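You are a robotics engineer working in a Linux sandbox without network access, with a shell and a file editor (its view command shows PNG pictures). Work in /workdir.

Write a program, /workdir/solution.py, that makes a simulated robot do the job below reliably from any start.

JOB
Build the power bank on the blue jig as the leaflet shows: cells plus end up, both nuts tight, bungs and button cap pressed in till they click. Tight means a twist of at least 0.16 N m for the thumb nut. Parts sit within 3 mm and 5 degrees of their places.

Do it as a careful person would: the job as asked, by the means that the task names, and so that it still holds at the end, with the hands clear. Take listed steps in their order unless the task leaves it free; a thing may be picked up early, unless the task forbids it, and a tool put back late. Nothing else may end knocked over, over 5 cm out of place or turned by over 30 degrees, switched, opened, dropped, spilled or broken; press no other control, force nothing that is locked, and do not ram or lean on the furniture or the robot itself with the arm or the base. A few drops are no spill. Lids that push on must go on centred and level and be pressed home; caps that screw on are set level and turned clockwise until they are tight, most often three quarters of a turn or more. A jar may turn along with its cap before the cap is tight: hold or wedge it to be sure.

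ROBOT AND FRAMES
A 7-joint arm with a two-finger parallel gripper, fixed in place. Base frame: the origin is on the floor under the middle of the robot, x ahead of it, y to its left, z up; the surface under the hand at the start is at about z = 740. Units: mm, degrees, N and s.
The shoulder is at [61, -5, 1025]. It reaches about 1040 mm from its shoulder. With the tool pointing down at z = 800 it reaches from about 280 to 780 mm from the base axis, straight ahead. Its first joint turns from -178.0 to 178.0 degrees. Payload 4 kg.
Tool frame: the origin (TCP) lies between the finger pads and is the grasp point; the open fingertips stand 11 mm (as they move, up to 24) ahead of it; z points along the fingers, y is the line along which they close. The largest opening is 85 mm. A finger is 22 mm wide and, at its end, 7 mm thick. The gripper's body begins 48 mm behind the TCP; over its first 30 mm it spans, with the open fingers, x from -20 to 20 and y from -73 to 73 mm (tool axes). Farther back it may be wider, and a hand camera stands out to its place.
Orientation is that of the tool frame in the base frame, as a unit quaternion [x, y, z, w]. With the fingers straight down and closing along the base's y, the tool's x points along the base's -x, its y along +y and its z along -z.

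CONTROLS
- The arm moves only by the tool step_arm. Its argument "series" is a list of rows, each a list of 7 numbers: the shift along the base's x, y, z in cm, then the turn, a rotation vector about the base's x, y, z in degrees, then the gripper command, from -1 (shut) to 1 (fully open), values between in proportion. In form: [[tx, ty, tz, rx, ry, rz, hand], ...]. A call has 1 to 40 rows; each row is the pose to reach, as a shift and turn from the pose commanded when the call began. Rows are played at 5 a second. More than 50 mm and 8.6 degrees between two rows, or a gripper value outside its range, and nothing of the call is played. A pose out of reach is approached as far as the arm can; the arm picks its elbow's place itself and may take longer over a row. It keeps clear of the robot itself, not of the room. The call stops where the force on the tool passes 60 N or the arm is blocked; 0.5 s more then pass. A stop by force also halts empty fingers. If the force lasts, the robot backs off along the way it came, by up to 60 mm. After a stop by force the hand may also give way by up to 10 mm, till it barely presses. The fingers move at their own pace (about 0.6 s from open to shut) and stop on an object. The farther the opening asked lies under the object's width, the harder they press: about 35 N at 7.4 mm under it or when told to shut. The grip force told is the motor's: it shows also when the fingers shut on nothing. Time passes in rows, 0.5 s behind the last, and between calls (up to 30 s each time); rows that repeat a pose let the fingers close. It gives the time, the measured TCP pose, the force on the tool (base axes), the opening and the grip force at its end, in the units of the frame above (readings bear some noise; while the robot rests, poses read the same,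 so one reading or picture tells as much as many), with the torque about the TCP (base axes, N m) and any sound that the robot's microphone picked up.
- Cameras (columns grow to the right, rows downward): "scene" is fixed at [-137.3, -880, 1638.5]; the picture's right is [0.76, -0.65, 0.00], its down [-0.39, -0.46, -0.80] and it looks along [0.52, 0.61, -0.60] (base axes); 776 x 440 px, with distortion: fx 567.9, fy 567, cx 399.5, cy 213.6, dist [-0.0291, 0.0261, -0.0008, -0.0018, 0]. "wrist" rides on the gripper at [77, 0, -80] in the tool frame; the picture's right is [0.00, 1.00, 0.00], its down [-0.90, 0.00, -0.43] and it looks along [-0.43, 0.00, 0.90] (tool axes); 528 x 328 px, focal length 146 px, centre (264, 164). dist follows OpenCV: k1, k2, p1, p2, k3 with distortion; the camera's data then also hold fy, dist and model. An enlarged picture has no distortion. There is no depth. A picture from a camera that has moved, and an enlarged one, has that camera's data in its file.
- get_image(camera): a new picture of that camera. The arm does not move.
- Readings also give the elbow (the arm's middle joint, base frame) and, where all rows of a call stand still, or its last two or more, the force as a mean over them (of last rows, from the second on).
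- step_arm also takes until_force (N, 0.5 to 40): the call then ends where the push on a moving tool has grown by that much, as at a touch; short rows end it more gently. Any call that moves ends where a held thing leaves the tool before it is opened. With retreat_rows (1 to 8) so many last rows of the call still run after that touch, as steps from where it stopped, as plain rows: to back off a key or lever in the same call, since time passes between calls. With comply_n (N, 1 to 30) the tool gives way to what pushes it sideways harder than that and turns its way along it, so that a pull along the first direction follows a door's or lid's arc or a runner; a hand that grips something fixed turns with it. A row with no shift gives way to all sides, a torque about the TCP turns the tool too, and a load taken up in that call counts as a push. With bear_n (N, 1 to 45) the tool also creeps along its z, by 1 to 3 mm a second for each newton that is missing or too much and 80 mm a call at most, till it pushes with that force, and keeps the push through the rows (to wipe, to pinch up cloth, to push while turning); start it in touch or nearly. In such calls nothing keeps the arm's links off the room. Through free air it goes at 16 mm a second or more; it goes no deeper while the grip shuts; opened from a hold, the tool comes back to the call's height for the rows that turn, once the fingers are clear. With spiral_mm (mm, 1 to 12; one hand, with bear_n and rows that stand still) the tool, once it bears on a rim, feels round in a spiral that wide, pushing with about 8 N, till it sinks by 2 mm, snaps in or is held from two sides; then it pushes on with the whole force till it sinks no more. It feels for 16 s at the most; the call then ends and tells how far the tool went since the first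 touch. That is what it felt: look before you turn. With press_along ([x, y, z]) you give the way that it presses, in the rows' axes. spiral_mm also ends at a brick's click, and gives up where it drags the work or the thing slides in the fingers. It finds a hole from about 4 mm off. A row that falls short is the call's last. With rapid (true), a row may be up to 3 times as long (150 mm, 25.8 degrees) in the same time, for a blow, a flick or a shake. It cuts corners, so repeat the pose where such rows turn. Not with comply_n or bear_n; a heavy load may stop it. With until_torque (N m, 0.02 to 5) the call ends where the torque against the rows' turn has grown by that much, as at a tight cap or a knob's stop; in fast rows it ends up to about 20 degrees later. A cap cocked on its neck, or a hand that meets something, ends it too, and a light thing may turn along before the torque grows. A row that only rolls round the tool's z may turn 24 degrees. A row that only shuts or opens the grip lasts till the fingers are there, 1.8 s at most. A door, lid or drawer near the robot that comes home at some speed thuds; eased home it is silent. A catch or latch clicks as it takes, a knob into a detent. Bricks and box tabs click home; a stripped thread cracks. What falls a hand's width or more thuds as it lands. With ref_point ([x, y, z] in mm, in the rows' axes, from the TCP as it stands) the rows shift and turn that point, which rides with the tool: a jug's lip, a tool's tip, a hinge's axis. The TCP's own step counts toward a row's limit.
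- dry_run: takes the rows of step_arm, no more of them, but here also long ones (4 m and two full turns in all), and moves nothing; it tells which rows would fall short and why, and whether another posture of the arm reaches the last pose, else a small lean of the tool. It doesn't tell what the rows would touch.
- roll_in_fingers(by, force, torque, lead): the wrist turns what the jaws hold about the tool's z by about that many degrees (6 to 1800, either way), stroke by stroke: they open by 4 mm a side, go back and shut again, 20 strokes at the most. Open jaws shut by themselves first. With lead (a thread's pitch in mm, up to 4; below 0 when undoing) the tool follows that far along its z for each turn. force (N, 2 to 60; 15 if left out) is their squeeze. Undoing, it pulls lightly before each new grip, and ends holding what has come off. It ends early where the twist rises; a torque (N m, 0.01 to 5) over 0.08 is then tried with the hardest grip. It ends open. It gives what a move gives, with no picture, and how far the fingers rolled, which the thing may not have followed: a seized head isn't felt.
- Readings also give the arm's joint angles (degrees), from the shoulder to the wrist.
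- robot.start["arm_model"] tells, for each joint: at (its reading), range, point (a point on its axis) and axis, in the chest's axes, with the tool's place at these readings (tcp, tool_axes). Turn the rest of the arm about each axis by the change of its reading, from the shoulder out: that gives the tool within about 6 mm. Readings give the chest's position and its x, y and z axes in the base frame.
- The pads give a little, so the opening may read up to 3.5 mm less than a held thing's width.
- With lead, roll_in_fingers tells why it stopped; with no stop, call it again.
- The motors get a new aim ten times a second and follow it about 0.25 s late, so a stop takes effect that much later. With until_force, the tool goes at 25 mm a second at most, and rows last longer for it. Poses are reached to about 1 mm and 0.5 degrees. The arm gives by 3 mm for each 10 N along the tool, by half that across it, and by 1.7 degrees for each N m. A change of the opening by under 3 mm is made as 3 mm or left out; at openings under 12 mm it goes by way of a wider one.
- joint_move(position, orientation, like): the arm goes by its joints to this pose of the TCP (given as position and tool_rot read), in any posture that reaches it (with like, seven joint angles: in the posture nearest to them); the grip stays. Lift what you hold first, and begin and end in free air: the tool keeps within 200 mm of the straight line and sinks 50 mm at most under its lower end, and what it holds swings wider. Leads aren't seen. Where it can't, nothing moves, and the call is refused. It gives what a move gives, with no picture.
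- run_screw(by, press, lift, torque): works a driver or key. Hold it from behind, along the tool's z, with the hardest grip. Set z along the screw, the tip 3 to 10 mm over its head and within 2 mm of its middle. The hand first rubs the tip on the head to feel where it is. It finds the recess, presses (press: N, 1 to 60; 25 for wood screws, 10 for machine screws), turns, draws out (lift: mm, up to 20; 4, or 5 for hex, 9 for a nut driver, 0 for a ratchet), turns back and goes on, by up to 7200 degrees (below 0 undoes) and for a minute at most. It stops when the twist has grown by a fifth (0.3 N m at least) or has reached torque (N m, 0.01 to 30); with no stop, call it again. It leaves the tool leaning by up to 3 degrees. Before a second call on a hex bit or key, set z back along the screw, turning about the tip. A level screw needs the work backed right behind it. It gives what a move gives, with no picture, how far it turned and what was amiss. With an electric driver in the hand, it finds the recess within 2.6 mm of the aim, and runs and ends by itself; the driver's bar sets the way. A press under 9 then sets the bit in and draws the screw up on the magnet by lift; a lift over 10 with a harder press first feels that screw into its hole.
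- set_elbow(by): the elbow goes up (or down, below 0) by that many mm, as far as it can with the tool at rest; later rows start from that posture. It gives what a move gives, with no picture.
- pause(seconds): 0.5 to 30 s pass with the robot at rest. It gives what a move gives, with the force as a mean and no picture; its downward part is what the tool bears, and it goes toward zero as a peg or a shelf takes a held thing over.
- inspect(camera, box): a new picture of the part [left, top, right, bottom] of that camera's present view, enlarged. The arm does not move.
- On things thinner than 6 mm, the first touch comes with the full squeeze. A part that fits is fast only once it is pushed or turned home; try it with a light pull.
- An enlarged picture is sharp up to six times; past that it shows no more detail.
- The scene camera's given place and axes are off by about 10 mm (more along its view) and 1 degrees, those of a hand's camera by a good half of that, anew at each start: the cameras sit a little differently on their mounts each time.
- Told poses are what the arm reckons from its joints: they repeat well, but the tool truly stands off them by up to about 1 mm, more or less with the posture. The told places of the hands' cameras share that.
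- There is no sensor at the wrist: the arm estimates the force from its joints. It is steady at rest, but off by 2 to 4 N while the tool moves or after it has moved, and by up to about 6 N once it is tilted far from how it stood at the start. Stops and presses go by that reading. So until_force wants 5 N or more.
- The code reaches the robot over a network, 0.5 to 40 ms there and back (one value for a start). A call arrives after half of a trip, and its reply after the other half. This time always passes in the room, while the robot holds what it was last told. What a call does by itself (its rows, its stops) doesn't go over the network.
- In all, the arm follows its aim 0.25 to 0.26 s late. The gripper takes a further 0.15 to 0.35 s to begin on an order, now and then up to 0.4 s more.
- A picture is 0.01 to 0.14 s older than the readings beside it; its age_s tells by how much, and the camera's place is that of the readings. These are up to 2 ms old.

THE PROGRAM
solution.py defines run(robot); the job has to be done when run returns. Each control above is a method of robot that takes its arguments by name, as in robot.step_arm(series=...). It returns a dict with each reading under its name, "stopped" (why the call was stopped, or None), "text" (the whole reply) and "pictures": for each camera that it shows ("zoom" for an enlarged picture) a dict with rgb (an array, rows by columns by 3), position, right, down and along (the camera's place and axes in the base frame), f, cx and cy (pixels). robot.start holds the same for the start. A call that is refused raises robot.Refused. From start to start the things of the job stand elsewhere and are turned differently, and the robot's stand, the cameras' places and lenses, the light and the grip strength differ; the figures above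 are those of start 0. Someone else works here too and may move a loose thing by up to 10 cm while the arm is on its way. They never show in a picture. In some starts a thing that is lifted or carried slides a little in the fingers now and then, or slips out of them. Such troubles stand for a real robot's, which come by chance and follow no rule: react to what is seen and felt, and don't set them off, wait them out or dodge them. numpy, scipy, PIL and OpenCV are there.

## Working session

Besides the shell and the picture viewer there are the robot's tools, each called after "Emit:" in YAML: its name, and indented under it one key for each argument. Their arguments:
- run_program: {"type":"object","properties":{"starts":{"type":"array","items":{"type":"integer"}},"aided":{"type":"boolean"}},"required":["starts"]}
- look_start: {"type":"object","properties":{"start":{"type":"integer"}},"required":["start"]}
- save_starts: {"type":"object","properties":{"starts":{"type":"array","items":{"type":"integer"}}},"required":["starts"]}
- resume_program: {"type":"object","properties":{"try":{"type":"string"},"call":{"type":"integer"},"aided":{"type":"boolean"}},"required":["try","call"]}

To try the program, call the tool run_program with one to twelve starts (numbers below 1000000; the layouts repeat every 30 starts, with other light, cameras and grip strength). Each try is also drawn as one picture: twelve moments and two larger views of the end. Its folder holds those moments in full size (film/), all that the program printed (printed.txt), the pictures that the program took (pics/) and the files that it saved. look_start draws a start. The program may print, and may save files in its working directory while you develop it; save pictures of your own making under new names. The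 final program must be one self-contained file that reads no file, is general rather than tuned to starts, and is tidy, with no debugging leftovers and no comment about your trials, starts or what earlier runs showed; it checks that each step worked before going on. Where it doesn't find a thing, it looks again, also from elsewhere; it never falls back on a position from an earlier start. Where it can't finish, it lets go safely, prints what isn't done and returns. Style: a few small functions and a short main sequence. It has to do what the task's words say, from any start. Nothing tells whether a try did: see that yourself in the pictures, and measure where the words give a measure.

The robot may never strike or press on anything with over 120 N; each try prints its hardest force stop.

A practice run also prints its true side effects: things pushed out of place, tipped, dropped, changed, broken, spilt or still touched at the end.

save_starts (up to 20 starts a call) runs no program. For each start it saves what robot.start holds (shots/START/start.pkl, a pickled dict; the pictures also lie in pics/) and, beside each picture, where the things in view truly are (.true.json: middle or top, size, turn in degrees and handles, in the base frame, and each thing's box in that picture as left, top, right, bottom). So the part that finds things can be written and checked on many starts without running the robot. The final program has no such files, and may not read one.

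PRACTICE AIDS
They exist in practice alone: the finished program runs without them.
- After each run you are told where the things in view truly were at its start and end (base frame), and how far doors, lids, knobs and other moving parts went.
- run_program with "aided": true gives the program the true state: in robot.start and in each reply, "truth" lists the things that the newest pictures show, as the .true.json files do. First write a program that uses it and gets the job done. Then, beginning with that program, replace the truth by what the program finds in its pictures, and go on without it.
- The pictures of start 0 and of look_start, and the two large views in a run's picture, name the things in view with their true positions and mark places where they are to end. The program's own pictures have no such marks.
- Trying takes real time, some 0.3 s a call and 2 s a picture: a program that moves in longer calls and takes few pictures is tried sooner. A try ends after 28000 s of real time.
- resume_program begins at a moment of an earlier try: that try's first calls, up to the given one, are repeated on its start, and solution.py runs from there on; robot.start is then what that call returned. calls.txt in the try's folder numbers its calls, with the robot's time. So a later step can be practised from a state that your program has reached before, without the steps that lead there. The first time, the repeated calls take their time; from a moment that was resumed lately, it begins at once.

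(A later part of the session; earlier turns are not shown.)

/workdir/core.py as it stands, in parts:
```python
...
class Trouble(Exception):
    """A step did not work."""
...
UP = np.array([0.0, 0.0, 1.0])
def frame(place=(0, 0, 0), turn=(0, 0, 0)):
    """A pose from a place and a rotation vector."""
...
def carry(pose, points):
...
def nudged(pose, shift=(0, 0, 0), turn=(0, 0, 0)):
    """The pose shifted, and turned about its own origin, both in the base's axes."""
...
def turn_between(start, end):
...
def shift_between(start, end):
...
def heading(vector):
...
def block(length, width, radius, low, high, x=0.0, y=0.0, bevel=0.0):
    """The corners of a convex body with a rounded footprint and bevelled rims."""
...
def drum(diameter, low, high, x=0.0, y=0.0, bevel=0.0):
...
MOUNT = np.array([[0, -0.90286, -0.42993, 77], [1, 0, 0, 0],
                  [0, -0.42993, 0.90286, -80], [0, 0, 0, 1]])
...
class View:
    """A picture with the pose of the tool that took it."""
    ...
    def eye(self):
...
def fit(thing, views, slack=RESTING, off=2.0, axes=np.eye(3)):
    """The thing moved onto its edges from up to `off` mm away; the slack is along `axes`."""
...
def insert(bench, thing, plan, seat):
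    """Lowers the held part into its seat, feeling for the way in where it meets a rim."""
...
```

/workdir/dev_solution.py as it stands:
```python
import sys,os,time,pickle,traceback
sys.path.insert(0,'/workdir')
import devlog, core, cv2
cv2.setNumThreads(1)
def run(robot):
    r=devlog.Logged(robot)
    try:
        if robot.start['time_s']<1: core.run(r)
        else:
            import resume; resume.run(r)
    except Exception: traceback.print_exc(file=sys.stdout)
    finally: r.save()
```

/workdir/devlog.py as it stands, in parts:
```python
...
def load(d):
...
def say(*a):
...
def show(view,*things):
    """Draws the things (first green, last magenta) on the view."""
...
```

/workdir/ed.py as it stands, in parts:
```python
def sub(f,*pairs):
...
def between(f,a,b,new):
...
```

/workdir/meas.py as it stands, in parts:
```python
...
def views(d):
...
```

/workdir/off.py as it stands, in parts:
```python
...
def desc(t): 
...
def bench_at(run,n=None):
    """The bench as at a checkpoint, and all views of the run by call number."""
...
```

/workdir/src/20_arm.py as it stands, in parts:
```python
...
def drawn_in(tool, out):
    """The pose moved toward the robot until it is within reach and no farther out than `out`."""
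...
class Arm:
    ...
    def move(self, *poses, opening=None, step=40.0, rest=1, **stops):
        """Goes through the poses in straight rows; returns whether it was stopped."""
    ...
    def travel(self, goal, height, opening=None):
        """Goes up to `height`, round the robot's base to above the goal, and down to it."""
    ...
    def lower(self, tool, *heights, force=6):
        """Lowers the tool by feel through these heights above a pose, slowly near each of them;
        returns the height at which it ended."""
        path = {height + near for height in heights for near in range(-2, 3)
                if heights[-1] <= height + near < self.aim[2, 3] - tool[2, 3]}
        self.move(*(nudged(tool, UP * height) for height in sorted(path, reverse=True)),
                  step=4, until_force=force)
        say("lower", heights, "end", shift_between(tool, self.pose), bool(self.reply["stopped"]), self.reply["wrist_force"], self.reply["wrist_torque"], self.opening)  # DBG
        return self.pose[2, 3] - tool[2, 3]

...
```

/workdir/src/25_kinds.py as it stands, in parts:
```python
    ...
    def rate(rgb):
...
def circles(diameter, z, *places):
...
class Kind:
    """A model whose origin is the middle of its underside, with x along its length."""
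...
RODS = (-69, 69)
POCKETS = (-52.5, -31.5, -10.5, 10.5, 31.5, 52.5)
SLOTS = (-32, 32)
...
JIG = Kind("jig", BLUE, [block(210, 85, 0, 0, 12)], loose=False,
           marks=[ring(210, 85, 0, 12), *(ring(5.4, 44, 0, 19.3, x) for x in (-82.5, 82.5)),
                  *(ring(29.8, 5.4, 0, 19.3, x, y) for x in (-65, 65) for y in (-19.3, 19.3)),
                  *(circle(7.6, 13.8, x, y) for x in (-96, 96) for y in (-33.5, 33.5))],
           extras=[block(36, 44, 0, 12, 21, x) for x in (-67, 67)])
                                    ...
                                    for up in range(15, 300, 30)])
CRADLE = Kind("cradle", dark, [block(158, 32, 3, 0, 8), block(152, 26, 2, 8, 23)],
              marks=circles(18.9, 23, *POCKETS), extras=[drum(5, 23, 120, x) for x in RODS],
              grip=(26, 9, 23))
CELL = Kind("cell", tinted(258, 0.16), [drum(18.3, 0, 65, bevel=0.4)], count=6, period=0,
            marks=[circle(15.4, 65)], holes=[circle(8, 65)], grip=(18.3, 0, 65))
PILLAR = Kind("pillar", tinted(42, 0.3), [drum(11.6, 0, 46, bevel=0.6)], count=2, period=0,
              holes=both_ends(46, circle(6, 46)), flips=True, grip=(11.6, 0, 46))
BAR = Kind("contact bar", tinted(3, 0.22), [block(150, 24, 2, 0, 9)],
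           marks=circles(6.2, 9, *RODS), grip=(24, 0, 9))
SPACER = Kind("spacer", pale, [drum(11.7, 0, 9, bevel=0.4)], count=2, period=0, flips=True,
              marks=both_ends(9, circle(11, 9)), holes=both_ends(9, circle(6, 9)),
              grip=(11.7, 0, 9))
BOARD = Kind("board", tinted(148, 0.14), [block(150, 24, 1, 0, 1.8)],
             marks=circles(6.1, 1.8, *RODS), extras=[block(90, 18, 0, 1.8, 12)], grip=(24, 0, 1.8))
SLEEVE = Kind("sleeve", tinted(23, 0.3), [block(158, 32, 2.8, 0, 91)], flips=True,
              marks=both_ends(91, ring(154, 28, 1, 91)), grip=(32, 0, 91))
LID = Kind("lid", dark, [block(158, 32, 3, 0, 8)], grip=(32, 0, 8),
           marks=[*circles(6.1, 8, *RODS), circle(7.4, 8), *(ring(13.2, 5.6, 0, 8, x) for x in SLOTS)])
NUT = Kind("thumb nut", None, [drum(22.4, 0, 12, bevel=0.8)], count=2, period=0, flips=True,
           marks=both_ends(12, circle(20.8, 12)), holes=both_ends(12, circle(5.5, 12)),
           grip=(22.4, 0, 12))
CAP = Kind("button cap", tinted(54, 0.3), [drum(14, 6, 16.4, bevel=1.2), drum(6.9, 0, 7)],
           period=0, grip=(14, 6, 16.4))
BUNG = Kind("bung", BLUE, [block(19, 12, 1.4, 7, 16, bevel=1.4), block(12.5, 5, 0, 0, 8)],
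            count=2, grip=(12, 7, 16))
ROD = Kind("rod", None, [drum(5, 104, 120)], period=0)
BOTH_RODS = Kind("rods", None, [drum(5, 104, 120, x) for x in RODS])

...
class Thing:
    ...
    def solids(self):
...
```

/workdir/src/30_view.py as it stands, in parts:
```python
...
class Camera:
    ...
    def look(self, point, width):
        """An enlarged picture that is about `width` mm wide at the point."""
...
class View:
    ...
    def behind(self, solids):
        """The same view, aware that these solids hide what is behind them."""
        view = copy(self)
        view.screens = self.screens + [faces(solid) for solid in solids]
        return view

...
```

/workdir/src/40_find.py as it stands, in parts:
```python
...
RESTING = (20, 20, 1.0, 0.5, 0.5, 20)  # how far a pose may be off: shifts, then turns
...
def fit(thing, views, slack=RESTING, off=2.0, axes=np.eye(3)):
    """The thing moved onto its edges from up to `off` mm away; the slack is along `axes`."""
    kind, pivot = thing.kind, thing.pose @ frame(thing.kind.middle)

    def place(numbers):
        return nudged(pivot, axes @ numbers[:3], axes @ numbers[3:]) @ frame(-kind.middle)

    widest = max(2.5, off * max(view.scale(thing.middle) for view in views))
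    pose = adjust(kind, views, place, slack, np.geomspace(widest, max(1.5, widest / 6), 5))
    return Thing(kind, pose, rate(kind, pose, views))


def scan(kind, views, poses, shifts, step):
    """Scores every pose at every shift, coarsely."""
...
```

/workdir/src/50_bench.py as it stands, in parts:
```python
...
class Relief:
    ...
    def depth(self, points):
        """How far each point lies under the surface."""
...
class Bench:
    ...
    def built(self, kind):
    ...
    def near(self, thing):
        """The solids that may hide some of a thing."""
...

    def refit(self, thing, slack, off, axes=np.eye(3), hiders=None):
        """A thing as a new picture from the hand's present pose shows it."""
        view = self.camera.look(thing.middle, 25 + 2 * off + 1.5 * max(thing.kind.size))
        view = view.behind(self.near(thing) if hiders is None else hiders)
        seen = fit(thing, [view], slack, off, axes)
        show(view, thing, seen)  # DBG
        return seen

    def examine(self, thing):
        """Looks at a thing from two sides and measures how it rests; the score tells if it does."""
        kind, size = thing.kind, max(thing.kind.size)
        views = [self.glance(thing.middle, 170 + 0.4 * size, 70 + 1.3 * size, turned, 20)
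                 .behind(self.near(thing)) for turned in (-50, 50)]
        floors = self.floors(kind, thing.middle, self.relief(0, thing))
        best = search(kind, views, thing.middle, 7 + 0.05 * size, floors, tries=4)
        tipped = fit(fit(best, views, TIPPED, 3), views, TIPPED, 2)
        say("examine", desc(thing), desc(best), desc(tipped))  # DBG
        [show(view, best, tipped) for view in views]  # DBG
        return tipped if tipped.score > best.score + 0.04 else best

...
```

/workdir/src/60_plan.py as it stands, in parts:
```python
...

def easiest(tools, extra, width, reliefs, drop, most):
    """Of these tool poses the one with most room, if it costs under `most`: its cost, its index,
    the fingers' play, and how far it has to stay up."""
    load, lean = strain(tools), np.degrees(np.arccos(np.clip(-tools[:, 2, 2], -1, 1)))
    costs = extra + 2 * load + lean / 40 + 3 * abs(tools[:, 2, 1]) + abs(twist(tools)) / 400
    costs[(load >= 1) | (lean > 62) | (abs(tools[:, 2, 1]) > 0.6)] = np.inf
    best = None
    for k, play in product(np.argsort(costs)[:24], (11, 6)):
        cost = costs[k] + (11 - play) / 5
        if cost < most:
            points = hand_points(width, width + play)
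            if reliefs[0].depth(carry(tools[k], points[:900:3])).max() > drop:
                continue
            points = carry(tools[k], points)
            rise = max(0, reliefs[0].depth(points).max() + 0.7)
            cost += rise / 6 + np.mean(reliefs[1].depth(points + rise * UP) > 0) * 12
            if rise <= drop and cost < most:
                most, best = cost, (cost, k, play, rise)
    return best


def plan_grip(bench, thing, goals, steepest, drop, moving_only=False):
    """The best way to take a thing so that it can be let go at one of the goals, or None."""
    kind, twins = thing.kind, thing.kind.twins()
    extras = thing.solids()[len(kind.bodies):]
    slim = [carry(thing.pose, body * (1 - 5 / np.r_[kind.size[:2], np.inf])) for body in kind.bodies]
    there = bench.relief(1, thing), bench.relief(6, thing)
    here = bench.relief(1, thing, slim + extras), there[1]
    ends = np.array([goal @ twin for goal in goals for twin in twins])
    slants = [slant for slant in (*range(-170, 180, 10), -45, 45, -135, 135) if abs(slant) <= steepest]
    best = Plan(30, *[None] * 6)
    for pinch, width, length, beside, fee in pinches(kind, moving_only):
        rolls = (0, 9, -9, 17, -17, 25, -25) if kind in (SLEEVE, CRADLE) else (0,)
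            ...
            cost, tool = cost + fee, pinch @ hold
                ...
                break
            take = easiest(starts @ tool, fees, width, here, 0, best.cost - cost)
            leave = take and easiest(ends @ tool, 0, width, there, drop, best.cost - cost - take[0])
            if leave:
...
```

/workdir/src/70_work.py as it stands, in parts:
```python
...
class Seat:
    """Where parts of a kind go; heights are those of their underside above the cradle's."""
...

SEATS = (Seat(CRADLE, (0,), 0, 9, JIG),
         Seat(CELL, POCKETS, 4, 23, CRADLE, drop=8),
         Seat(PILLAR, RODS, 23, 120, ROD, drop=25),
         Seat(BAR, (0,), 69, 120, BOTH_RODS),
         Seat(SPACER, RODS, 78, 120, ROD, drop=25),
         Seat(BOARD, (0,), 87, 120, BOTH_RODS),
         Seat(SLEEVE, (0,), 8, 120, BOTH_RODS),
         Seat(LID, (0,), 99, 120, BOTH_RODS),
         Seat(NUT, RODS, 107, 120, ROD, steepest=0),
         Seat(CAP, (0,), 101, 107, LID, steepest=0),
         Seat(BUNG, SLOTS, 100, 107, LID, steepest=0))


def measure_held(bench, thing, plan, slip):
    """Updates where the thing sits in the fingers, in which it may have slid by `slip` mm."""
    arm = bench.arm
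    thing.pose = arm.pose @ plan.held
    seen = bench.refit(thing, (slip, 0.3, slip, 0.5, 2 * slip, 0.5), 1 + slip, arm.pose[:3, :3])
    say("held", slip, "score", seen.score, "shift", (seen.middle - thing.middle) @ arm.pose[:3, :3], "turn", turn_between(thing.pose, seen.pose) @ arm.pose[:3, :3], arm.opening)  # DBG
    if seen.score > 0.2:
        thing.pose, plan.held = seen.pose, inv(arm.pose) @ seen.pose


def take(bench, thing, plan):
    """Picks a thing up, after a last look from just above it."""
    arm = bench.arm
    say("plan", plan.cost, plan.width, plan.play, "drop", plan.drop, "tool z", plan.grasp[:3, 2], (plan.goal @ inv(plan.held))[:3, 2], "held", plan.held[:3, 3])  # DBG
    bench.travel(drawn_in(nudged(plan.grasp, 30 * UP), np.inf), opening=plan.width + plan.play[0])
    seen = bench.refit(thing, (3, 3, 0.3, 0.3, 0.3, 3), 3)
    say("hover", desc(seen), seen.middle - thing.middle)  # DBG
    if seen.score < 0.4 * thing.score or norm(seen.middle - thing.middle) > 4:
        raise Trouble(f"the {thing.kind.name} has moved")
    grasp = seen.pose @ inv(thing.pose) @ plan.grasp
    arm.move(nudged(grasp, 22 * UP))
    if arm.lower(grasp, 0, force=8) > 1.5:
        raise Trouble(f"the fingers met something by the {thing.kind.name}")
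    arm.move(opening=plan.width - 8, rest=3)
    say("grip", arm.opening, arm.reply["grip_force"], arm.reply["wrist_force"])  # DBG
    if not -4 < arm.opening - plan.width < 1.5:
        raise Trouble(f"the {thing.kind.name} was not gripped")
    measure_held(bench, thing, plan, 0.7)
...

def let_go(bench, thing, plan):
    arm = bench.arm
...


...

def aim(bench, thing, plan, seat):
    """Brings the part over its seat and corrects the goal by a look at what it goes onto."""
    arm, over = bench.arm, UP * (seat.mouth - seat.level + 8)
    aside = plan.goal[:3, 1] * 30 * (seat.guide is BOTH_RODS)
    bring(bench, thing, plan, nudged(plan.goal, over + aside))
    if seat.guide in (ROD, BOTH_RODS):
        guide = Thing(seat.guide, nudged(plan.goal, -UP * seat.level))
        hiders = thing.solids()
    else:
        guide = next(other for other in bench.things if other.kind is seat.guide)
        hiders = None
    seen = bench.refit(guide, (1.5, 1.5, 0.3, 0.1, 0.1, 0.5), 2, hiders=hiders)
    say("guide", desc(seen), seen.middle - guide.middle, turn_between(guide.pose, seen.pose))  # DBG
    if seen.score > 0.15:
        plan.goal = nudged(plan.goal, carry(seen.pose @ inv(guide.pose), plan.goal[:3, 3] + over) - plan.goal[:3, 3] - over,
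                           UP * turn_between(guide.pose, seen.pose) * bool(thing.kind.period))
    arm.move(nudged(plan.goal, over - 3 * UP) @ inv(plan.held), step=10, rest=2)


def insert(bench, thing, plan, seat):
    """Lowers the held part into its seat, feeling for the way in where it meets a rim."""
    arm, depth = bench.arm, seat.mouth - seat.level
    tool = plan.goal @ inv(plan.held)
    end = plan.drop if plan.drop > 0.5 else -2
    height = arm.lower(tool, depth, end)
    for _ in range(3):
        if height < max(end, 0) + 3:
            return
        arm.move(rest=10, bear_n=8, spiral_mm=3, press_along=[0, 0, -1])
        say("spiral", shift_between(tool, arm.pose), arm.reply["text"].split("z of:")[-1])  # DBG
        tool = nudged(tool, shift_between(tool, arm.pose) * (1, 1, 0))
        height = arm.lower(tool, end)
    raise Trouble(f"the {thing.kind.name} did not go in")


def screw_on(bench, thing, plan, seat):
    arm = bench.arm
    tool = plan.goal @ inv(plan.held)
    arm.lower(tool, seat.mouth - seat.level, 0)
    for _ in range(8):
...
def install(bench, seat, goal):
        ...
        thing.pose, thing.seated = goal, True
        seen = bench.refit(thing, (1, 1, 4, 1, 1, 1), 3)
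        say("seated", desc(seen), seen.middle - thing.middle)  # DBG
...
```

```bash
cd /workdir && cat > /tmp/t.py <<'EOF'
import sys; sys.path.insert(0,'/workdir')
from off import *
from core import *
import pickle
b,V=bench_at('015_start0'); cam=b.camera
O=pickle.load(open('/workdir/runs/017_start0/out.pkl','rb')); ims=[]
for label,cmd,pose,p in O:
    cam.arm.pose=cmd; cam.arm.opening=85; v=View(cam,p)
    f=fit(fit(b.jig,[v],(5,5,.001,.001,.001,2)),[v],(5,5,.001,.001,.001,2),.5)
    told=np.array(p['position'])-carry(v.tool,MOUNT[:3,3])
    print(label,'read-cmd',shift_between(cmd,pose).round(1),'picpos-cmd',told.round(2),'true-cmd',(b.jig.middle-f.middle)[:2].round(2),round(f.score,2),turn_between(cmd,v.tool).round(2))
EOF
python /tmp/t.py
```

```text
still read-cmd [0.  0.2 0.4] picpos-cmd [-0.76  0.93  0.16] true-cmd [-0.14  0.  ] 0.73 [ 0.12 -0.09  0.2 ]
x+.3 read-cmd [-0.3  0.2  0.4] picpos-cmd [-1.07  0.83  0.15] true-cmd [-0.45 -0.03] 0.73 [ 0.12 -0.09  0.2 ]
x+.3 read-cmd [0.  1.  0.3] picpos-cmd [-0.88  1.62  0.07] true-cmd [-0.21  0.77] 0.73 [ 0.11 -0.09  0.19]
x+.3 read-cmd [0.5 0.4 0. ] picpos-cmd [-0.5   1.03  0.05] true-cmd [0.25 0.02] 0.72 [ 0.12 -0.09  0.18]
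x+.3 read-cmd [0.2 0.5 0.1] picpos-cmd [-0.78  1.13  0.16] true-cmd [-0.05  0.12] 0.72 [ 0.12 -0.1   0.19]
x+.3 read-cmd [-0.1  0.5  0.1] picpos-cmd [-1.08  1.03  0.16] true-cmd [-0.35  0.06] 0.72 [ 0.12 -0.09  0.19]
x+.3 read-cmd [-0.4  0.5  0.1] picpos-cmd [-1.39  1.03  0.15] true-cmd [-0.66  0.05] 0.72 [ 0.12 -0.09  0.18]
y-.4 read-cmd [ 0.3 -0.   0. ] picpos-cmd [-0.77  0.54 -0.05] true-cmd [ 0.05 -0.25] 0.73 [ 0.13 -0.09  0.2 ]
y-.4 read-cmd [0.3 0.4 0.1] picpos-cmd [-0.76  1.03  0.06] true-cmd [0.04 0.21] 0.74 [ 0.12 -0.1   0.2 ]
y-.4 read-cmd [0.3 0.8 0.1] picpos-cmd [-0.76  1.43  0.06] true-cmd [0.05 0.61] 0.73 [ 0.12 -0.1   0.2 ]
y-.4 read-cmd [0.1 0.5 0.3] picpos-cmd [-0.68  1.25  0.04] true-cmd [0.17 0.28] 0.73 [ 0.14 -0.1   0.18]
z-1 read-cmd [0. 1. 0.] picpos-cmd [-0.88  1.73 -0.04] true-cmd [-0.04  0.54] 0.73 [ 0.12 -0.09  0.19]
z-1 read-cmd [0.  0.7 0. ] picpos-cmd [-0.86  1.52 -0.13] true-cmd [-0.08  0.57] 0.73 [ 0.11 -0.09  0.2 ]
z-1 read-cmd [ 0.   0.7 -0.2] picpos-cmd [-0.95  1.72 -0.23] true-cmd [-0.18  0.52] 0.72 [ 0.11 -0.11  0.19]
z-1 read-cmd [-0.2  0.9 -0.2] picpos-cmd [-0.97  1.42 -0.13] true-cmd [-0.11  0.49] 0.72 [ 0.11 -0.09  0.2 ]
z-3f read-cmd [0.5 1.  0.8] picpos-cmd [-0.46  1.53  0.55] true-cmd [0.18 0.61] 0.7 [ 0.12 -0.11  0.18]
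z-3f read-cmd [0.4 0.7 0.3] picpos-cmd [-0.49  1.31  0.08] true-cmd [0.32 0.45] 0.72 [ 0.11 -0.09  0.19]
z-3f read-cmd [0.4 0.7 0.4] picpos-cmd [-0.59  1.43  0.06] true-cmd [0.21 0.43] 0.72 [ 0.12 -0.09  0.19]
z-3f read-cmd [ 0.3  0.6 -0.1] picpos-cmd [-0.58  1.33 -0.14] true-cmd [0.33 0.17] 0.72 [ 0.12 -0.09  0.2 ]
z+-30 read-cmd [0.6 0.7 0.5] picpos-cmd [-0.35  1.33  0.35] true-cmd [0.4  0.39] 0.74 [ 0.12 -0.13  0.17]
z+-30 read-cmd [0.2 0.7 0. ] picpos-cmd [-0.59  1.05  0.24] true-cmd [0.13 0.09] 0.72 [ 0.13 -0.08  0.19]
z+-30 read-cmd [0.4 0.2 0.5] picpos-cmd [-0.28  0.73  0.56] true-cmd [0.46 0.03] 0.73 [ 0.12 -0.14  0.21]
z+-30 read-cmd [-0.1  0.8  0.2] picpos-cmd [-0.92  1.33  0.36] true-cmd [-0.3   0.31] 0.71 [ 0.12 -0.07  0.18]
z+-30 read-cmd [0.3 0.5 0. ] picpos-cmd [-0.68  1.44  0.05] true-cmd [0.14 0.24] 0.74 [ 0.13 -0.15  0.2 ]
z+-30 read-cmd [-0.5  0.8  0. ] picpos-cmd [-1.1   1.5  -0.22] true-cmd [-0.4   0.42] 0.72 [ 0.1  -0.08  0.19]
```

```bash
cd /workdir && cat > /tmp/t.py <<'EOF'
import sys; sys.path.insert(0,'/workdir')
from off import *
from core import *
for run in ('015_start0','011_start5'):
  L=load('/workdir/runs/'+run); A=[]
  for n,kw,r in L:
    if 'position' in r: pose=frame(r['position'],Rotation.from_quat(r['tool_rot']).as_rotvec(degrees=True))
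    if 'zoom' in r['pictures']:
        p=r['pictures']['zoom']; R=np.array([p['right'],p['down'],p['along']]).T@MOUNT[:3,:3].T
        T=frame(pose[:3,3],Rotation.from_matrix(R).as_rotvec(degrees=True))
        A.append(np.r_[carry(inv(T),p['position']),turn_between(pose,T)@pose[:3,:3],carry(inv(pose),p['position']),turn_between(pose,T)])
  A=np.array(A); print(A.mean(0).round(2),'\n',A.std(0).round(2))
print(A[:8].round(2)); print({k:v for k,v in p.items() if k!='rgb'}); print(L[-2][2]['text'])
EOF
python /tmp/t.py
```

```text
[ 7.630e+01 -4.400e-01 -7.989e+01 -3.000e-02  1.000e-02 -2.000e-02
  7.629e+01 -5.100e-01 -7.991e+01 -5.000e-02 -4.000e-02  2.000e-02] 
 [0.62 0.76 0.23 0.07 0.06 0.04 0.67 0.83 0.27 0.04 0.05 0.05]
[ 7.614e+01 -8.700e-01 -7.996e+01 -1.000e-02 -5.000e-02  8.000e-02
  7.621e+01 -7.900e-01 -7.989e+01  0.000e+00  5.000e-02 -8.000e-02] 
 [0.47 0.47 0.15 0.05 0.04 0.03 0.47 0.44 0.17 0.05 0.04 0.03]
[[ 7.594e+01 -7.900e-01 -8.006e+01 -4.000e-02 -4.000e-02  1.200e-01
   7.600e+01 -7.000e-01 -8.000e+01 -4.000e-02  4.000e-02 -1.200e-01]
 [ 7.594e+01 -8.400e-01 -8.027e+01  5.000e-02 -5.000e-02  1.000e-01
   7.600e+01 -6.400e-01 -8.021e+01  7.000e-02  3.000e-02 -1.000e-01]
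 [ 7.600e+01 -8.800e-01 -8.011e+01 -1.100e-01 -3.000e-02  7.000e-02
   7.604e+01 -9.400e-01 -8.007e+01 -8.000e-02  1.000e-02 -1.000e-01]
 [ 7.607e+01 -1.200e+00 -8.005e+01 -5.000e-02 -2.000e-02  1.000e-01
   7.611e+01 -1.140e+00 -8.001e+01 -4.000e-02  2.000e-02 -1.100e-01]
 [ 7.642e+01 -1.200e+00 -8.007e+01  4.000e-02 -5.000e-02  8.000e-02
   7.650e+01 -1.040e+00 -8.000e+01  4.000e-02  5.000e-02 -8.000e-02]
 [ 7.591e+01 -9.900e-01 -7.989e+01  4.000e-02 -7.000e-02  7.000e-02
   7.600e+01 -8.400e-01 -7.980e+01  4.000e-02  7.000e-02 -7.000e-02]
 [ 7.600e+01 -9.600e-01 -7.972e+01 -5.000e-02 -9.000e-02  8.000e-02
   7.613e+01 -9.200e-01 -7.960e+01 -6.000e-02  9.000e-02 -7.000e-02]
 [ 7.612e+01 -1.040e+00 -8.009e+01  3.000e-02 -1.000e-01  1.200e-01
   7.626e+01 -8.400e-01 -7.995e+01  3.000e-02  1.000e-01 -1.200e-01]]
{'position': array([614.2,   4.8, 981.6]), 'right': array([ 0.005, -1.   , -0.003]), 'down': array([-0.7585, -0.0058,  0.6516]), 'along': array([-0.6516, -0.001 , -0.7585]), 'f': 386.1, 'cx': 263.9, 'cy': 334.6, 'age_s': 0.043}
time_s: 65.1
position: [519.7, 3.4, 924.5]
tool_rot: [0.991, 0.003, -0.131, -0.001]
wrist_force: [-1.1, 1.4, 0.8]
mean force: [-0.98, 1.14, 0.49]
wrist_torque: [-0.19, 0.04, 0.11]
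opening: 85.3
grip_force: 0.0
joint angles: [-9.5, 39.0, -17.4, 77.3, 9.5, 80.4, -8.1]
elbow: [319.0, -49.1, 1353.1]
joints allow a turn about the tool's z of: [220.0, -220.0]
chest position: [0.1, -0.1, 1024.8]
chest axes: [[1.0, 0.0, 0.0], [0.0, 1.0, 0.0], [0.0, 0.0, 1.0]]
```

```bash
cd /workdir && cat > /tmp/t.py <<'EOF'
import sys; sys.path.insert(0,'/workdir')
from off import *
from core import *
np.set_printoptions(suppress=True,linewidth=150)
for run in ('015_start0','011_start0','011_start5','011_start7'):
  L=load('/workdir/runs/'+run); A=[];B=[];E=[]
  for n,kw,r in L:
    if 'position' in r: pose=frame(r['position'],Rotation.from_quat(r['tool_rot']).as_rotvec(degrees=True))
    if 'zoom' in r['pictures']:
        p=r['pictures']['zoom']; R=np.array([p['right'],p['down'],p['along']]).T@MOUNT[:3,:3].T
        A.append(np.c_[R,np.eye(3)]); B.append(p['position']-pose[:3,3]); E.append(np.r_[pose[:3,3],heading(R[:,0])])
  x=np.linalg.lstsq(np.vstack(A),np.concatenate(B),rcond=None)[0]; res=np.array(B)-np.array(A)@x
  print(run,x.round(2),res.std(0).round(2))
  s=L[0][2]; print(s['position'],s['tool_rot'],s['pictures']['wrist']['position'])
EOF
python /tmp/t.py
```

```text
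015_start0 [ 76.89   0.01 -79.97  -0.93   0.79  -0.12] [0.14 0.15 0.16]
[505.7, -163.1, 1011.6] [0.0, 1.0, 0.0, 0.0] [ 427.8 -162.2 1091.2]
011_start0 [ 76.9   -0.07 -79.91  -0.98   0.77  -0.14] [0.14 0.12 0.16]
[505.7, -163.1, 1011.6] [0.0, 1.0, 0.0, 0.0] [ 427.8 -162.2 1091.2]
011_start5 [ 76.86  -0.12 -80.1   -0.84   0.89  -0.18] [0.14 0.11 0.15]
[490.3, 137.4, 982.6] [0.0, 1.0, 0.0, 0.0] [ 412.4  138.5 1062.6]
011_start7 [ 76.89  -0.23 -79.95  -0.85  -0.85  -0.1 ] [0.15 0.17 0.12]
[473.3, -293.8, 1002.6] [0.001, 1.0, 0.0, -0.001] [ 395.7 -294.4 1082.6]
```

```bash
cd /workdir && cp dev_solution.py solution.py && cat > /tmp/e.py <<'EOF'
from ed import *
sub('25_kinds.py','block(152, 26, 2, 8, 23)','block(152, 26, 2, 8, 24)','circles(18.9, 23, *POCKETS), extras=[drum(5, 23, 120, x)','circles(18.9, 24, *POCKETS), extras=[drum(5, 24, 120, x)','grip=(26, 9, 23)','grip=(26, 9, 24)',
'''ROD = Kind("rod", None, [drum(5, 104, 120)], period=0)
BOTH_RODS = Kind("rods", None, [drum(5, 104, 120, x) for x in RODS])''','''ROD = Kind("rod", None, [drum(5, 100, 120, bevel=0.9)], period=0)''')
sub('60_plan.py','def easiest(tools, extra, width, reliefs, drop, most):','def easiest(tools, extra, width, part, reliefs, drop, most):',
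'''    the fingers' play, and how far it has to stay up."""''','''    the fingers' play, and how far it has to stay up. The camera should see the point `part`."""''',
'''    best = None
''','''    sight = np.linspace(MOUNT[:3, 3], part, 30)[:-6]
    costs += [3 * np.mean(reliefs[1].depth(carry(tool, sight)) > 0) for tool in tools]
    best = None
''',
'''            take = easiest(starts @ tool, fees, width, here, 0, best.cost - cost)
            leave = take and easiest(ends @ tool, 0, width, there, drop, best.cost - cost - take[0])''',
'''            part, most = inv(tool)[:3, 3], best.cost - cost
            take = easiest(starts @ tool, fees, width, part, here, 0, most)
            leave = take and easiest(ends @ tool, 0, width, part, there, drop, most - take[0])''')
between('70_work.py','SEATS = ','def let_go','''SEATS = (Seat(CRADLE, (0,), 0, 9, JIG),
         Seat(CELL, POCKETS, 5, 24, CRADLE, drop=8),
         Seat(PILLAR, RODS, 24, 120, ROD, drop=25),
         Seat(BAR, (0,), 70, 120, ROD),
         Seat(SPACER, RODS, 79, 120, ROD, drop=25),
         Seat(BOARD, (0,), 88, 120, ROD),
         Seat(SLEEVE, (0,), 8, 120, ROD),
         Seat(LID, (0,), 99, 120, ROD),
         Seat(NUT, RODS, 107, 120, ROD, steepest=0),
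         Seat(CAP, (0,), 101, 107, LID, steepest=0),
         Seat(BUNG, SLOTS, 100, 107, LID, steepest=0))


def take(bench, thing, plan):
    """Picks a thing up, after a last look from just above it."""
    arm = bench.arm
    say("plan", plan.cost, plan.width, plan.play, "drop", plan.drop, "tool z", plan.grasp[:3, 2], (plan.goal @ inv(plan.held))[:3, 2], "held", plan.held[:3, 3])  # DBG
    bench.travel(drawn_in(nudged(plan.grasp, 30 * UP), np.inf), opening=plan.width + plan.play[0])
    seen = fit(thing, [bench.watch(thing)], (3, 3, 0.2, 0.1, 0.1, 3), 3)
    say("hover", desc(seen), seen.middle - thing.middle)  # DBG
    if seen.score < 0.4 * thing.score or norm(seen.middle - thing.middle) > 4:
        raise Trouble(f"the {thing.kind.name} has moved")
    grasp = seen.pose @ inv(thing.pose) @ plan.grasp
    arm.move(nudged(grasp, 22 * UP))
    if arm.lower(grasp, 0, force=8) > 1.5:
        raise Trouble(f"the fingers met something by the {thing.kind.name}")
    arm.move(opening=plan.width - 9, rest=3)
    say("grip", arm.opening, arm.reply["grip_force"], arm.reply["wrist_force"])  # DBG
    if not -4 < arm.opening - plan.width < 1.5:
        raise Trouble(f"the {thing.kind.name} was not gripped")
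    plan.held[[0, 2], 3] -= (shift_between(grasp, arm.pose) @ grasp[:3, :3])[[0, 2]]
    arm.move(nudged(arm.aim, 22 * UP), step=6, rest=0)


def bring(bench, thing, plan, goal):
    """Carries the held thing to a pose and measures where it sits in the fingers."""
    arm = bench.arm
    bench.travel(goal @ inv(plan.held), carry(plan.held, np.vstack(thing.kind.bodies + thing.kind.extras)))
    thing.pose, axes = arm.pose @ plan.held, arm.pose[:3, :3]
    view = bench.watch(thing)
    seen = fit(thing, [view], (0.7, 0.3, 0.7, 0.1, 0.3, 0.1), 1.5, axes)
    slid = fit(thing, [view], (5, 0.3, 5, 0.1, 10, 0.1), 6, axes)
    for one in (seen, slid):  # DBG
        say("held", one.score, "shift", (one.middle - thing.middle) @ axes, "turn", turn_between(thing.pose, one.pose) @ axes, arm.opening)  # DBG
    if slid.score > seen.score + 0.04:
        seen = slid
    if seen.score > 0.2:
        thing.pose, plan.held = seen.pose, inv(arm.pose) @ seen.pose
    return view


''')
between('70_work.py','def aim(','def screw_on','''def aim(bench, thing, plan, seat):
    """Brings the part over its seat and corrects the goal by a look at what it goes onto."""
    arm, over = bench.arm, UP * (seat.mouth - seat.level + 8)
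    long = seat.guide is ROD and thing.kind.size[0] > 100
    view = bring(bench, thing, plan, nudged(plan.goal, over + 30 * long * plan.goal[:3, 1]))
    if seat.guide is ROD:
        along = bench.built(CRADLE)[0].pose[:3, 0]
        places = [plan.goal[:3, 3] - UP * seat.level + x * long * along for x in RODS]
        guide = Thing(ROD, frame(min(places, key=lambda place: norm(place - view.eye[:3, 3]))))
        view = view.behind(thing.solids())
    else:
        guide = next(other for other in bench.things if other.kind is seat.guide)
        view = view.behind(bench.near(guide))
    seen = fit(guide, [view], (0.7, 0.7, 0.1, 0.01, 0.01, 0.01), 2)
    say("guide", desc(seen), seen.middle - guide.middle)  # DBG
    if seen.score > 0.2:
        plan.goal = nudged(plan.goal, seen.middle - guide.middle)
    arm.move(nudged(plan.goal, over - 3 * UP) @ inv(plan.held), step=10, rest=2)


def feel_in(arm, tool, mouth, end):
    """Lowers a part through the mouth of its seat, trying again round about while it meets the rim."""
    height = arm.lower(tool, mouth, end)
    for k in range(1, 26):
        if height < max(end, 0) + 3:
            return True
        beside = nudged(tool, carry(frame(turn=UP * 137.5 * k), (0.4 * np.sqrt(k), 0, 0)))
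        arm.move(nudged(arm.aim, 2 * UP), nudged(beside, UP * (height + 2)), rest=0)
        height = arm.lower(beside, height, end)
    return False


def insert(bench, thing, plan, seat):
    tool, end = plan.goal @ inv(plan.held), plan.drop if plan.drop > 0.5 else -2
    if not feel_in(bench.arm, tool, seat.mouth - seat.level, end):
        raise Trouble(f"the {thing.kind.name} did not go in")


''')
sub('70_work.py','seen = bench.refit(thing, (1, 1, 4, 1, 1, 1), 3)','seen = fit(thing, [bench.watch(thing)], (1, 1, 4, 1, 1, 1), 3)')
between('50_bench.py','    def refit','    def examine','''    def watch(self, thing):
        """A picture of a thing from where the hand is."""
        view = self.camera.look(thing.middle, 45 + 1.5 * max(thing.kind.size))
        return view.behind(self.near(thing))

''')
sub('50_bench.py','''        [show(view, best, tipped) for view in views]  # DBG
''','''        [show(view, best, tipped) for view in views]  # DBG
''')
sub('40_find.py','''    return Thing(kind, pose, rate(kind, pose, views))


def scan''','''    if len(views) == 1 and slack is not RESTING: show(views[0], thing, Thing(kind, pose))  # DBG
    return Thing(kind, pose, rate(kind, pose, views))


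def scan''')
sub('30_view.py','''self.screens + [faces''','''self.screens[:9] + [faces''')
sub('20_arm.py','''        path = {height + near for height in heights for near in range(-2, 3)
                if heights[-1] <= height + near < self.aim[2, 3] - tool[2, 3]}''','''        path = {round(height + near, 1) for height in heights for near in range(-2, 3)
                if heights[-1] <= height + near < self.aim[2, 3] - tool[2, 3] - 0.5}''')
EOF
python /tmp/e.py; python build.py; cat > fixck.py <<'EOF'
import pickle
f='runs/015_start0/checkpoints.pkl'; D=pickle.load(open(f,'rb'))
for S in D.values():
    for k,p,s,z in S['things']:
        if k=='cradle' and z and p[2,3]>752.5: p[2,3]-=1
pickle.dump(D,open(f,'wb'))
EOF
python fixck.py; echo "015_start0 120" > resume.txt; sed -n 118,124p runs/015_start0/calls.txt
```

```text
1188 lines
118 229.7 s step_arm
119 231.2 s step_arm
120 231.2 s inspect
121 235.6 s step_arm
122 235.7 s inspect
123 240.2 s step_arm
124 241.4 s step_arm
```

Emit:
resume_program:
  try: "015_start0"
  call: 120

```text
start 0: the program ran to its end; ended at 1345 s after 395 calls; force stops 0; side effects: none; picture: runs/018_start0/film.png
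truly, at the start (base frame, mm): cell cradle middle [664.0, 197.0, 800.0], turned 82.0 degrees; round cell middle [382.0, 340.0, 772.0], turned -86.0 degrees; round cell middle [500.0, 301.0, 780.0], turned -44.0 degrees; round cell middle [415.0, 104.0, 772.0], turned -63.0 degrees; round cell middle [707.0, 442.0, 772.0], turned 127.0 degrees; round cell middle [611.0, 250.0, 772.0], turned 109.0 degrees; round cell middle [648.0, 33.0, 772.0], turned 83.0 degrees; brass pillar middle [681.0, 88.0, 763.0], turned -151.0 degrees; nylon spacer middle [453.0, -226.0, 744.0], turned 102.0 degrees; brass pillar middle [550.0, 344.0, 771.0], turned 15.0 degrees; nylon spacer middle [473.0, -243.0, 746.0], turned -87.0 degrees; contact bar middle [523.0, -220.0, 760.0], turned -90.0 degrees; booster board middle [588.0, -220.0, 762.0], turned -90.0 degrees; case sleeve middle [755.0, 313.0, 785.0], turned -90.0 degrees; port lid middle [653.0, -220.0, 760.0], turned -90.0 degrees; thumb nut middle [750.0, -232.0, 746.0], turned 7.0 degrees
truly, at the end (base frame, mm): cell cradle middle [546.0, 5.0, 812.0], turned -90.0 degrees; case sleeve middle [546.0, 4.0, 807.0], turned -90.0 degrees; port lid middle [546.0, 5.0, 857.0], turned 90.0 degrees; thumb nut middle [545.0, -64.0, 867.0], turned 69.0 degrees; thumb nut middle [546.0, 74.0, 867.0], turned 124.0 degrees; dust bung middle [546.0, -27.0, 862.0], turned -89.0 degrees; dust bung middle [705.0, -276.0, 748.0], turned 117.0 degrees; button cap middle [546.0, 5.0, 862.0], turned -122.0 degrees; kit board middle [591.0, -285.0, 749.0], turned -90.0 degrees; leaflet middle [891.0, 6.0, 873.0], turned -92.0 degrees
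Not done: there is no way to grip the bung
real time 1493 calls 396 pics 95
```

```bash
cd /workdir && grep -v '^chest\|checkpoint' runs/018_start0/trace.txt | sed 's/\[\([-0-9., ]*\)\] \[[-0-9., ]*\] \([0-9.]*\)$/[\1] \2/' | cut -c1-230 | awk '/===== sleeve/{p=1} p' 
```

```text
[201] ===== sleeve 0
[207] examine sleeve(755.4,312.9,785.0 y89.9 t0.1 s0.69) sleeve(755.3,312.8,785.1 y89.8 t0.2 s0.70) sleeve(755.3,312.7,785.1 y89.8 t0.3 s0.71)
[207] plan 6.66 32 [11, 11] drop 0 tool z [0.0, 0.64, -0.77] [-0.0, 0.64, -0.77] held [-58.49, -0.0, 82.43]
[209] hover sleeve(755.4,312.8,785.0 y89.8 t0.2 s0.36) [0.12, -0.03, -0.04]
[211] lower [0] end [0.14, -0.36, -0.51] False [0.6, -1.5, -1.0] 42.8
[212] grip 32.0 30.2 [0.3, -1.5, -0.5]
[216] held 0.36 shift [-0.29, 0.22, 0.34] turn [0.01, -0.02, 0.02] 32.0
[216] held 0.36 shift [-0.75, 0.17, 0.88] turn [-0.0, 0.23, 0.02] 32.0
[216] guide rod(546.3,72.4,862.0 y-0.0 t0.0 s0.32) [0.49, -1.03, -0.01]
[218] lower [112, -2] end [0.5, 0.48, 1.31] True [-0.5, -0.4, 0.7] 32.0
[221] seated sleeve(546.7,4.4,805.5 y90.3 t0.3 s0.37) [0.38, 0.0, -0.02]
[221] ===== lid 0
[227] examine lid(652.9,-220.4,760.1 y89.9 t0.1 s0.57) lid(652.9,-220.5,759.9 y90.0 t0.1 s0.66) lid(652.8,-220.5,760.2 y90.0 t0.7 s0.66)
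[227] plan 1.46 32 [11, 11] drop 0 tool z [-0.0, 0.0, -1.0] [-0.0, -0.0, -1.0] held [0.0, -0.0, 24.72]
[230] hover lid(652.6,-220.6,760.1 y90.0 t0.1 s0.76) [-0.26, -0.1, 0.11]
[232] lower [0] end [0.04, 0.21, -0.37] False [-0.9, 0.3, 0.9] 43.6
[233] grip 32.0 35.0 [-1.0, 0.4, 0.9]
[238] held 0.5 shift [0.05, 0.24, -0.28] turn [0.0, -0.11, -0.0] 32.0
[238] held 0.51 shift [0.1, 0.24, -0.39] turn [0.0, -0.35, -0.0] 32.0
[238] guide rod(546.8,73.8,862.0 y0.0 t0.0 s0.76) [0.99, 0.43, 0.01]
[240] lower [21, -2] end [-0.34, 0.28, 2.21] True [-1.6, 0.7, 1.2] 32.0
[243] seated lid(546.9,4.4,856.5 y90.4 t0.4 s0.46) [0.65, -0.0, 1.52]
[243] ===== thumb nut -69
[249] examine nut(750.4,-232.1,745.7 y4.8 t0.0 s0.56) nut(750.5,-232.1,746.5 y-7.8 t0.1 s0.65) nut(750.0,-231.8,746.6 y-5.8 t6.2 s0.64)
[249] plan 3.1 22.4 [11, 11] drop 0 tool z [0.16, -0.07, -0.98] [0.12, 0.12, -0.98] held [-2.08, -0.0, 26.68]
[251] hover nut(750.4,-232.4,746.6 y-7.5 t0.1 s0.65) [-0.1, -0.27, 0.03]
[253] lower [0] end [0.35, 0.11, -0.89] False [-0.4, 1.2, 0.3] 33.2
[254] grip 22.8 30.1 [-0.6, 1.2, 0.2]
[258] held 0.71 shift [-0.93, 0.12, 1.06] turn [-0.0, 0.23, -0.0] 22.8
[258] held 0.64 shift [-5.19, -0.08, 5.75] turn [-0.0, -3.51, 0.0] 22.8
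[260] lower [1, -3] end [-0.02, -0.26, -0.38] True [0.3, 1.0, 0.5] 22.8
[269] examine nut(406.2,-254.9,745.0 y44.7 t0.2 s0.65) nut(406.7,-254.4,746.7 y0.1 t0.0 s0.67) nut(406.7,-253.8,746.6 y0.2 t6.8 s0.64)
[269] plan 1.44 22.4 [11, 11] drop 0 tool z [-0.0, 0.0, -1.0] [-0.0, -0.0, -1.0] held [0.0, -0.0, 25.36]
[271] hover nut(406.8,-254.8,746.7 y0.1 t0.0 s0.68) [0.07, -0.44, -0.02]
[273] lower [0] end [-0.51, 0.03, 0.17] False [0.0, 0.2, 0.1] 34.0
[274] grip 22.0 33.9 [-0.3, 0.5, -0.3]
[277] held 0.77 shift [-0.83, 0.16, 0.52] turn [0.0, 0.25, -0.0] 22.0
[277] held 0.79 shift [-1.15, 0.2, 1.1] turn [0.01, 1.61, -0.0] 22.0
[277] guide rod(546.8,-64.8,862.0 y-0.0 t0.0 s0.23) [-0.01, -0.25, 0.0]
[279] lower [13, 0] end [-0.48, -0.02, 6.63] True [-1.3, -0.3, 0.1] 22.0
[280] roll [-2.08, -0.12, 5.93] time_s: 849.9
position: [545.1, -64.9, 890.9]
tool_rot: [0.297, 0.955, 0.005, 0.001]
wrist_force: [-0.6, 0.0, -0.7]
mean force: [-0.64, -0.13, -0.6]
wrist_torque: [0.03, -0.1, 0.03]
opening: 34.4
grip_force: 0.1
joint angles: [24.0, 41.5, 54.2, 92.8, -37.0, 65.1, -174.8]
elbow: [321.1, 107.9, 1337.0]
fingers rolled: 920.0
strokes: 6
[281] roll [-2.18, 0.18, 4.63] time_s: 921.1
position: [545.0, -64.6, 889.6]
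tool_rot: [0.302, 0.953, 0.003, 0.003]
wrist_force: [-1.0, 0.0, 0.8]
mean force: [-1.01, 0.01, 0.76]
wrist_torque: [-0.1, -0.24, 0.01]
opening: 34.4
grip_force: 0.1
joint angles: [24.8, 41.9, 55.3, 93.1, -37.6, 65.0, -175.1]
elbow: [322.0, 112.1, 1333.8]
fingers rolled: 900.0
strokes: 6
[282] roll [-1.78, 0.08, 3.93] time_s: 960.9
position: [545.4, -64.7, 888.9]
tool_rot: [0.058, 0.998, -0.002, 0.007]
wrist_force: [-1.4, 0.6, 0.4]
mean force: [-1.38, 0.56, 0.36]
wrist_torque: [-0.11, -0.02, 0.08]
opening: 34.4
grip_force: 0.1
joint angles: [22.0, 39.3, 48.7, 93.5, -32.8, 61.6, -150.7]
elbow: [313.0, 94.1, 1346.9]
fingers rolled: 331.0
strokes: 4
stopped: the twist at the wrist rose to the torque asked for
[285] seated nut(545.9,-64.8,866.4 y90.4 t0.4 s0.62) [-0.84, -0.18, 1.33]
[285] ===== thumb nut 69
[291] examine nut(661.9,-432.3,753.9 y2.3 t0.0 s0.54) nut(661.9,-432.3,754.2 y-2.9 t0.3 s0.69) nut(661.4,-432.0,754.2 y-9.9 t5.4 s0.66)
[291] plan 3.85 22.4 [11, 11] drop 0 tool z [0.14, -0.09, -0.99] [0.12, 0.12, -0.98] held [-2.08, -0.0, 26.68]
[293] hover nut(661.3,-432.6,754.2 y-3.0 t0.3 s0.64) [-0.54, -0.31, 0.01]
[295] lower [0] end [0.03, -0.56, 0.09] False [-1.5, -0.3, -0.6] 34.4
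[296] grip 22.8 29.6 [-1.5, -0.2, -0.7]
[300] held 0.72 shift [-0.83, 0.16, 1.06] turn [0.0, 0.22, 0.0] 22.8
[300] held 0.67 shift [-2.45, 0.08, 3.21] turn [0.0, 0.05, 0.0] 22.8
[302] lower [1, -3] end [0.02, -0.68, -0.54] False [-0.5, 0.1, 4.8] 22.8
[311] examine nut(406.3,-255.3,744.8 y45.0 t0.2 s0.69) nut(406.7,-254.5,746.0 y-0.4 t0.2 s0.66) nut(406.8,-254.3,746.0 y-0.3 t2.3 s0.66)
[311] plan 1.45 22.4 [11, 11] drop 0 tool z [0.0, 0.0, -1.0] [-0.0, -0.0, -1.0] held [0.0, -0.0, 25.36]
[313] hover nut(406.4,-254.4,745.9 y0.1 t0.2 s0.67) [-0.3, 0.08, -0.02]
[315] lower [0] end [-0.02, 0.17, 0.6] False [0.0, -0.1, 0.8] 34.0
[316] grip 22.0 34.4 [0.0, 0.1, 0.8]
[320] held 0.75 shift [-0.09, 0.27, -0.5] turn [0.0, -0.03, 0.0] 22.0
[320] held 0.76 shift [-0.46, 0.18, -0.09] turn [-0.0, 0.3, 0.0] 22.0
[320] guide rod(546.0,73.3,862.0 y-0.0 t0.0 s0.23) [0.18, -0.08, -0.0]
[322] lower [13, 0] end [-0.08, 0.02, 6.92] True [-1.5, -1.0, 0.8] 22.0
[323] roll [-0.08, -0.28, 5.82] time_s: 1099.1
position: [545.8, 73.3, 890.3]
tool_rot: [0.125, 0.992, -0.001, 0.005]
wrist_force: [-0.9, 0.3, -0.5]
mean force: [-0.91, 0.14, -0.46]
wrist_torque: [-0.09, 0.02, 0.07]
opening: 34.4
grip_force: 0.0
joint angles: [38.3, 39.8, 49.3, 92.7, -33.0, 62.5, -174.6]
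elbow: [278.9, 163.0, 1344.9]
fingers rolled: 930.0
strokes: 6
[324] roll [0.22, -0.18, 4.12] time_s: 1170.3
position: [546.1, 73.4, 888.6]
tool_rot: [0.124, 0.992, -0.001, -0.004]
wrist_force: [-0.9, 0.2, 0.5]
mean force: [-0.96, 0.23, 0.46]
wrist_torque: [-0.04, 0.03, 0.03]
opening: 34.4
grip_force: 0.1
joint angles: [38.3, 40.9, 50.3, 91.6, -33.8, 64.3, -173.9]
elbow: [284.1, 167.0, 1339.8]
fingers rolled: 900.0
strokes: 6
[325] roll [0.32, -0.48, 3.42] time_s: 1209.4
position: [546.2, 73.1, 887.9]
tool_rot: [-0.419, 0.908, 0.0, -0.005]
wrist_force: [-1.1, 0.8, -0.5]
mean force: [-1.24, 0.99, -0.56]
wrist_torque: [-0.09, -0.2, -0.06]
opening: 34.4
grip_force: 0.1
joint angles: [29.5, 36.6, 34.0, 91.3, -22.5, 59.6, -119.5]
elbow: [284.0, 118.9, 1360.0]
fingers rolled: 322.0
strokes: 4
stopped: the twist at the wrist rose to the torque asked for
[328] seated nut(546.2,73.6,866.3 y90.5 t0.3 s0.58) [0.43, 0.21, 1.27]
[328] ===== button cap 0
[334] examine cap(348.5,-7.6,748.1 y-2.6 t0.1 s0.52) cap(348.8,-8.0,748.2 y0.4 t0.1 s0.68) cap(348.8,-8.0,748.2 y-0.5 t0.6 s0.69)
[334] plan 3.23 14 [11, 11] drop 0 tool z [0.0, -0.0, -1.0] [-0.0, -0.0, -1.0] held [0.0, -0.0, 31.49]
[336] hover cap(348.5,-8.1,748.2 y-0.2 t0.1 s0.70) [-0.27, -0.12, -0.04]
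[338] lower [0] end [0.25, 0.45, -0.05] False [-1.5, 0.1, -0.3] 25.2
[339] grip 14.0 27.7 [-1.5, 0.1, -0.4]
[342] held 0.63 shift [-0.42, 0.24, 0.34] turn [0.0, 0.02, 0.0] 13.6
[342] held 0.7 shift [-1.22, 0.22, 1.17] turn [0.01, -2.88, 0.0] 13.6
[342] guide lid(544.4,4.4,855.1 y90.4 t0.0 s0.58) [-1.9, 0.0, 0.04]
[344] lower [6, -3] end [0.67, 0.07, 0.88] True [-1.9, -0.8, 1.6] 13.6
[345] press [0.67, -0.13, -0.42]  [230.0, -230.0]
the tool went since the first touch: [-0.2, -0.1, -0.8]
heard: snap
stopped in row 10: it sank and bears again, or is held from two sides; the commanded pose is now the measured one
[348] seated cap(546.4,3.9,862.6 y90.4 t0.0 s0.85) [0.14, -0.46, 1.41]
[348] ===== bung -32
[354] examine bung(380.5,-454.2,745.2 y153.0 t89.9 s0.67) bung(380.7,-454.1,746.4 y152.6 t89.9 s0.79) bung(380.7,-454.1,746.4 y152.6 t89.6 s0.79)
[354] plan 5.43 19.0 [11, 11] drop 0.26 tool z [-0.4, -0.77, -0.5] [-0.43, 0.25, -0.87] held [-0.0, -0.0, 31.35]
[357] hover bung(380.7,-453.5,746.4 y152.7 t89.9 s0.76) [-0.05, 0.63, 0.02]
[359] lower [0] end [0.37, 0.26, 0.11] False [-2.7, 1.4, 1.3] 29.6
[360] grip 19.2 29.4 [-2.8, 1.4, 1.4]
[364] held 0.77 shift [-0.05, 0.25, 0.14] turn [0.02, -0.04, -0.02] 19.2
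[364] held 0.77 shift [-0.42, 0.26, 0.62] turn [0.02, -1.34, -0.01] 19.2
[366] lower [1, -3] end [0.24, 0.07, 0.56] True [-0.4, 0.0, 0.4] 19.2
[374] examine bung(407.4,-253.7,748.0 y-120.0 t0.1 s0.79) bung(407.6,-253.7,748.5 y60.9 t0.1 s0.86) bung(407.6,-253.7,748.5 y60.9 t0.8 s0.86)
[374] plan 1.18 12 [11, 11] drop 0 tool z [-0.0, 0.0, -1.0] [-0.0, -0.0, -1.0] held [0.0, -0.0, 32.6]
[377] hover bung(407.3,-253.6,748.6 y61.0 t0.1 s0.80) [-0.33, 0.09, 0.09]
[379] lower [0] end [0.15, -0.3, 0.43] False [-1.5, 0.2, 0.6] 22.8
[380] grip 12.0 31.7 [-1.5, 0.2, 0.5]
[383] held 0.43 shift [-0.33, 0.13, -0.41] turn [-0.0, -0.0, -0.0] 12.0
[383] held 0.57 shift [0.72, 0.24, -1.47] turn [0.0, -1.96, -0.0] 12.0
[383] guide lid(545.6,4.4,855.0 y90.4 t0.0 s0.21) [-0.68, -0.0, 0.0]
[385] lower [7, -3] end [0.42, -0.43, 9.64] True [-1.7, -0.6, 2.7] 12.0
[386] press [-0.08, -1.03, 3.44]  [260.0, -140.0]
the tool went since the first touch: [-0.8, -0.5, -6.0]
heard: snap
stopped in row 10: it sank and bears again, or is held from two sides; the commanded pose is now the measured one
[389] seated bung(545.4,-27.9,863.5 y90.6 t0.4 s0.82) [-1.12, -0.27, 3.46]
[389] ===== bung 32
[394] examine bung(704.4,-275.6,746.9 y113.5 t90.1 s0.50) bung(707.5,-275.0,748.8 y117.7 t179.9 s0.44) bung(707.0,-275.2,751.9 y117.9 t174.4 s0.48)
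```

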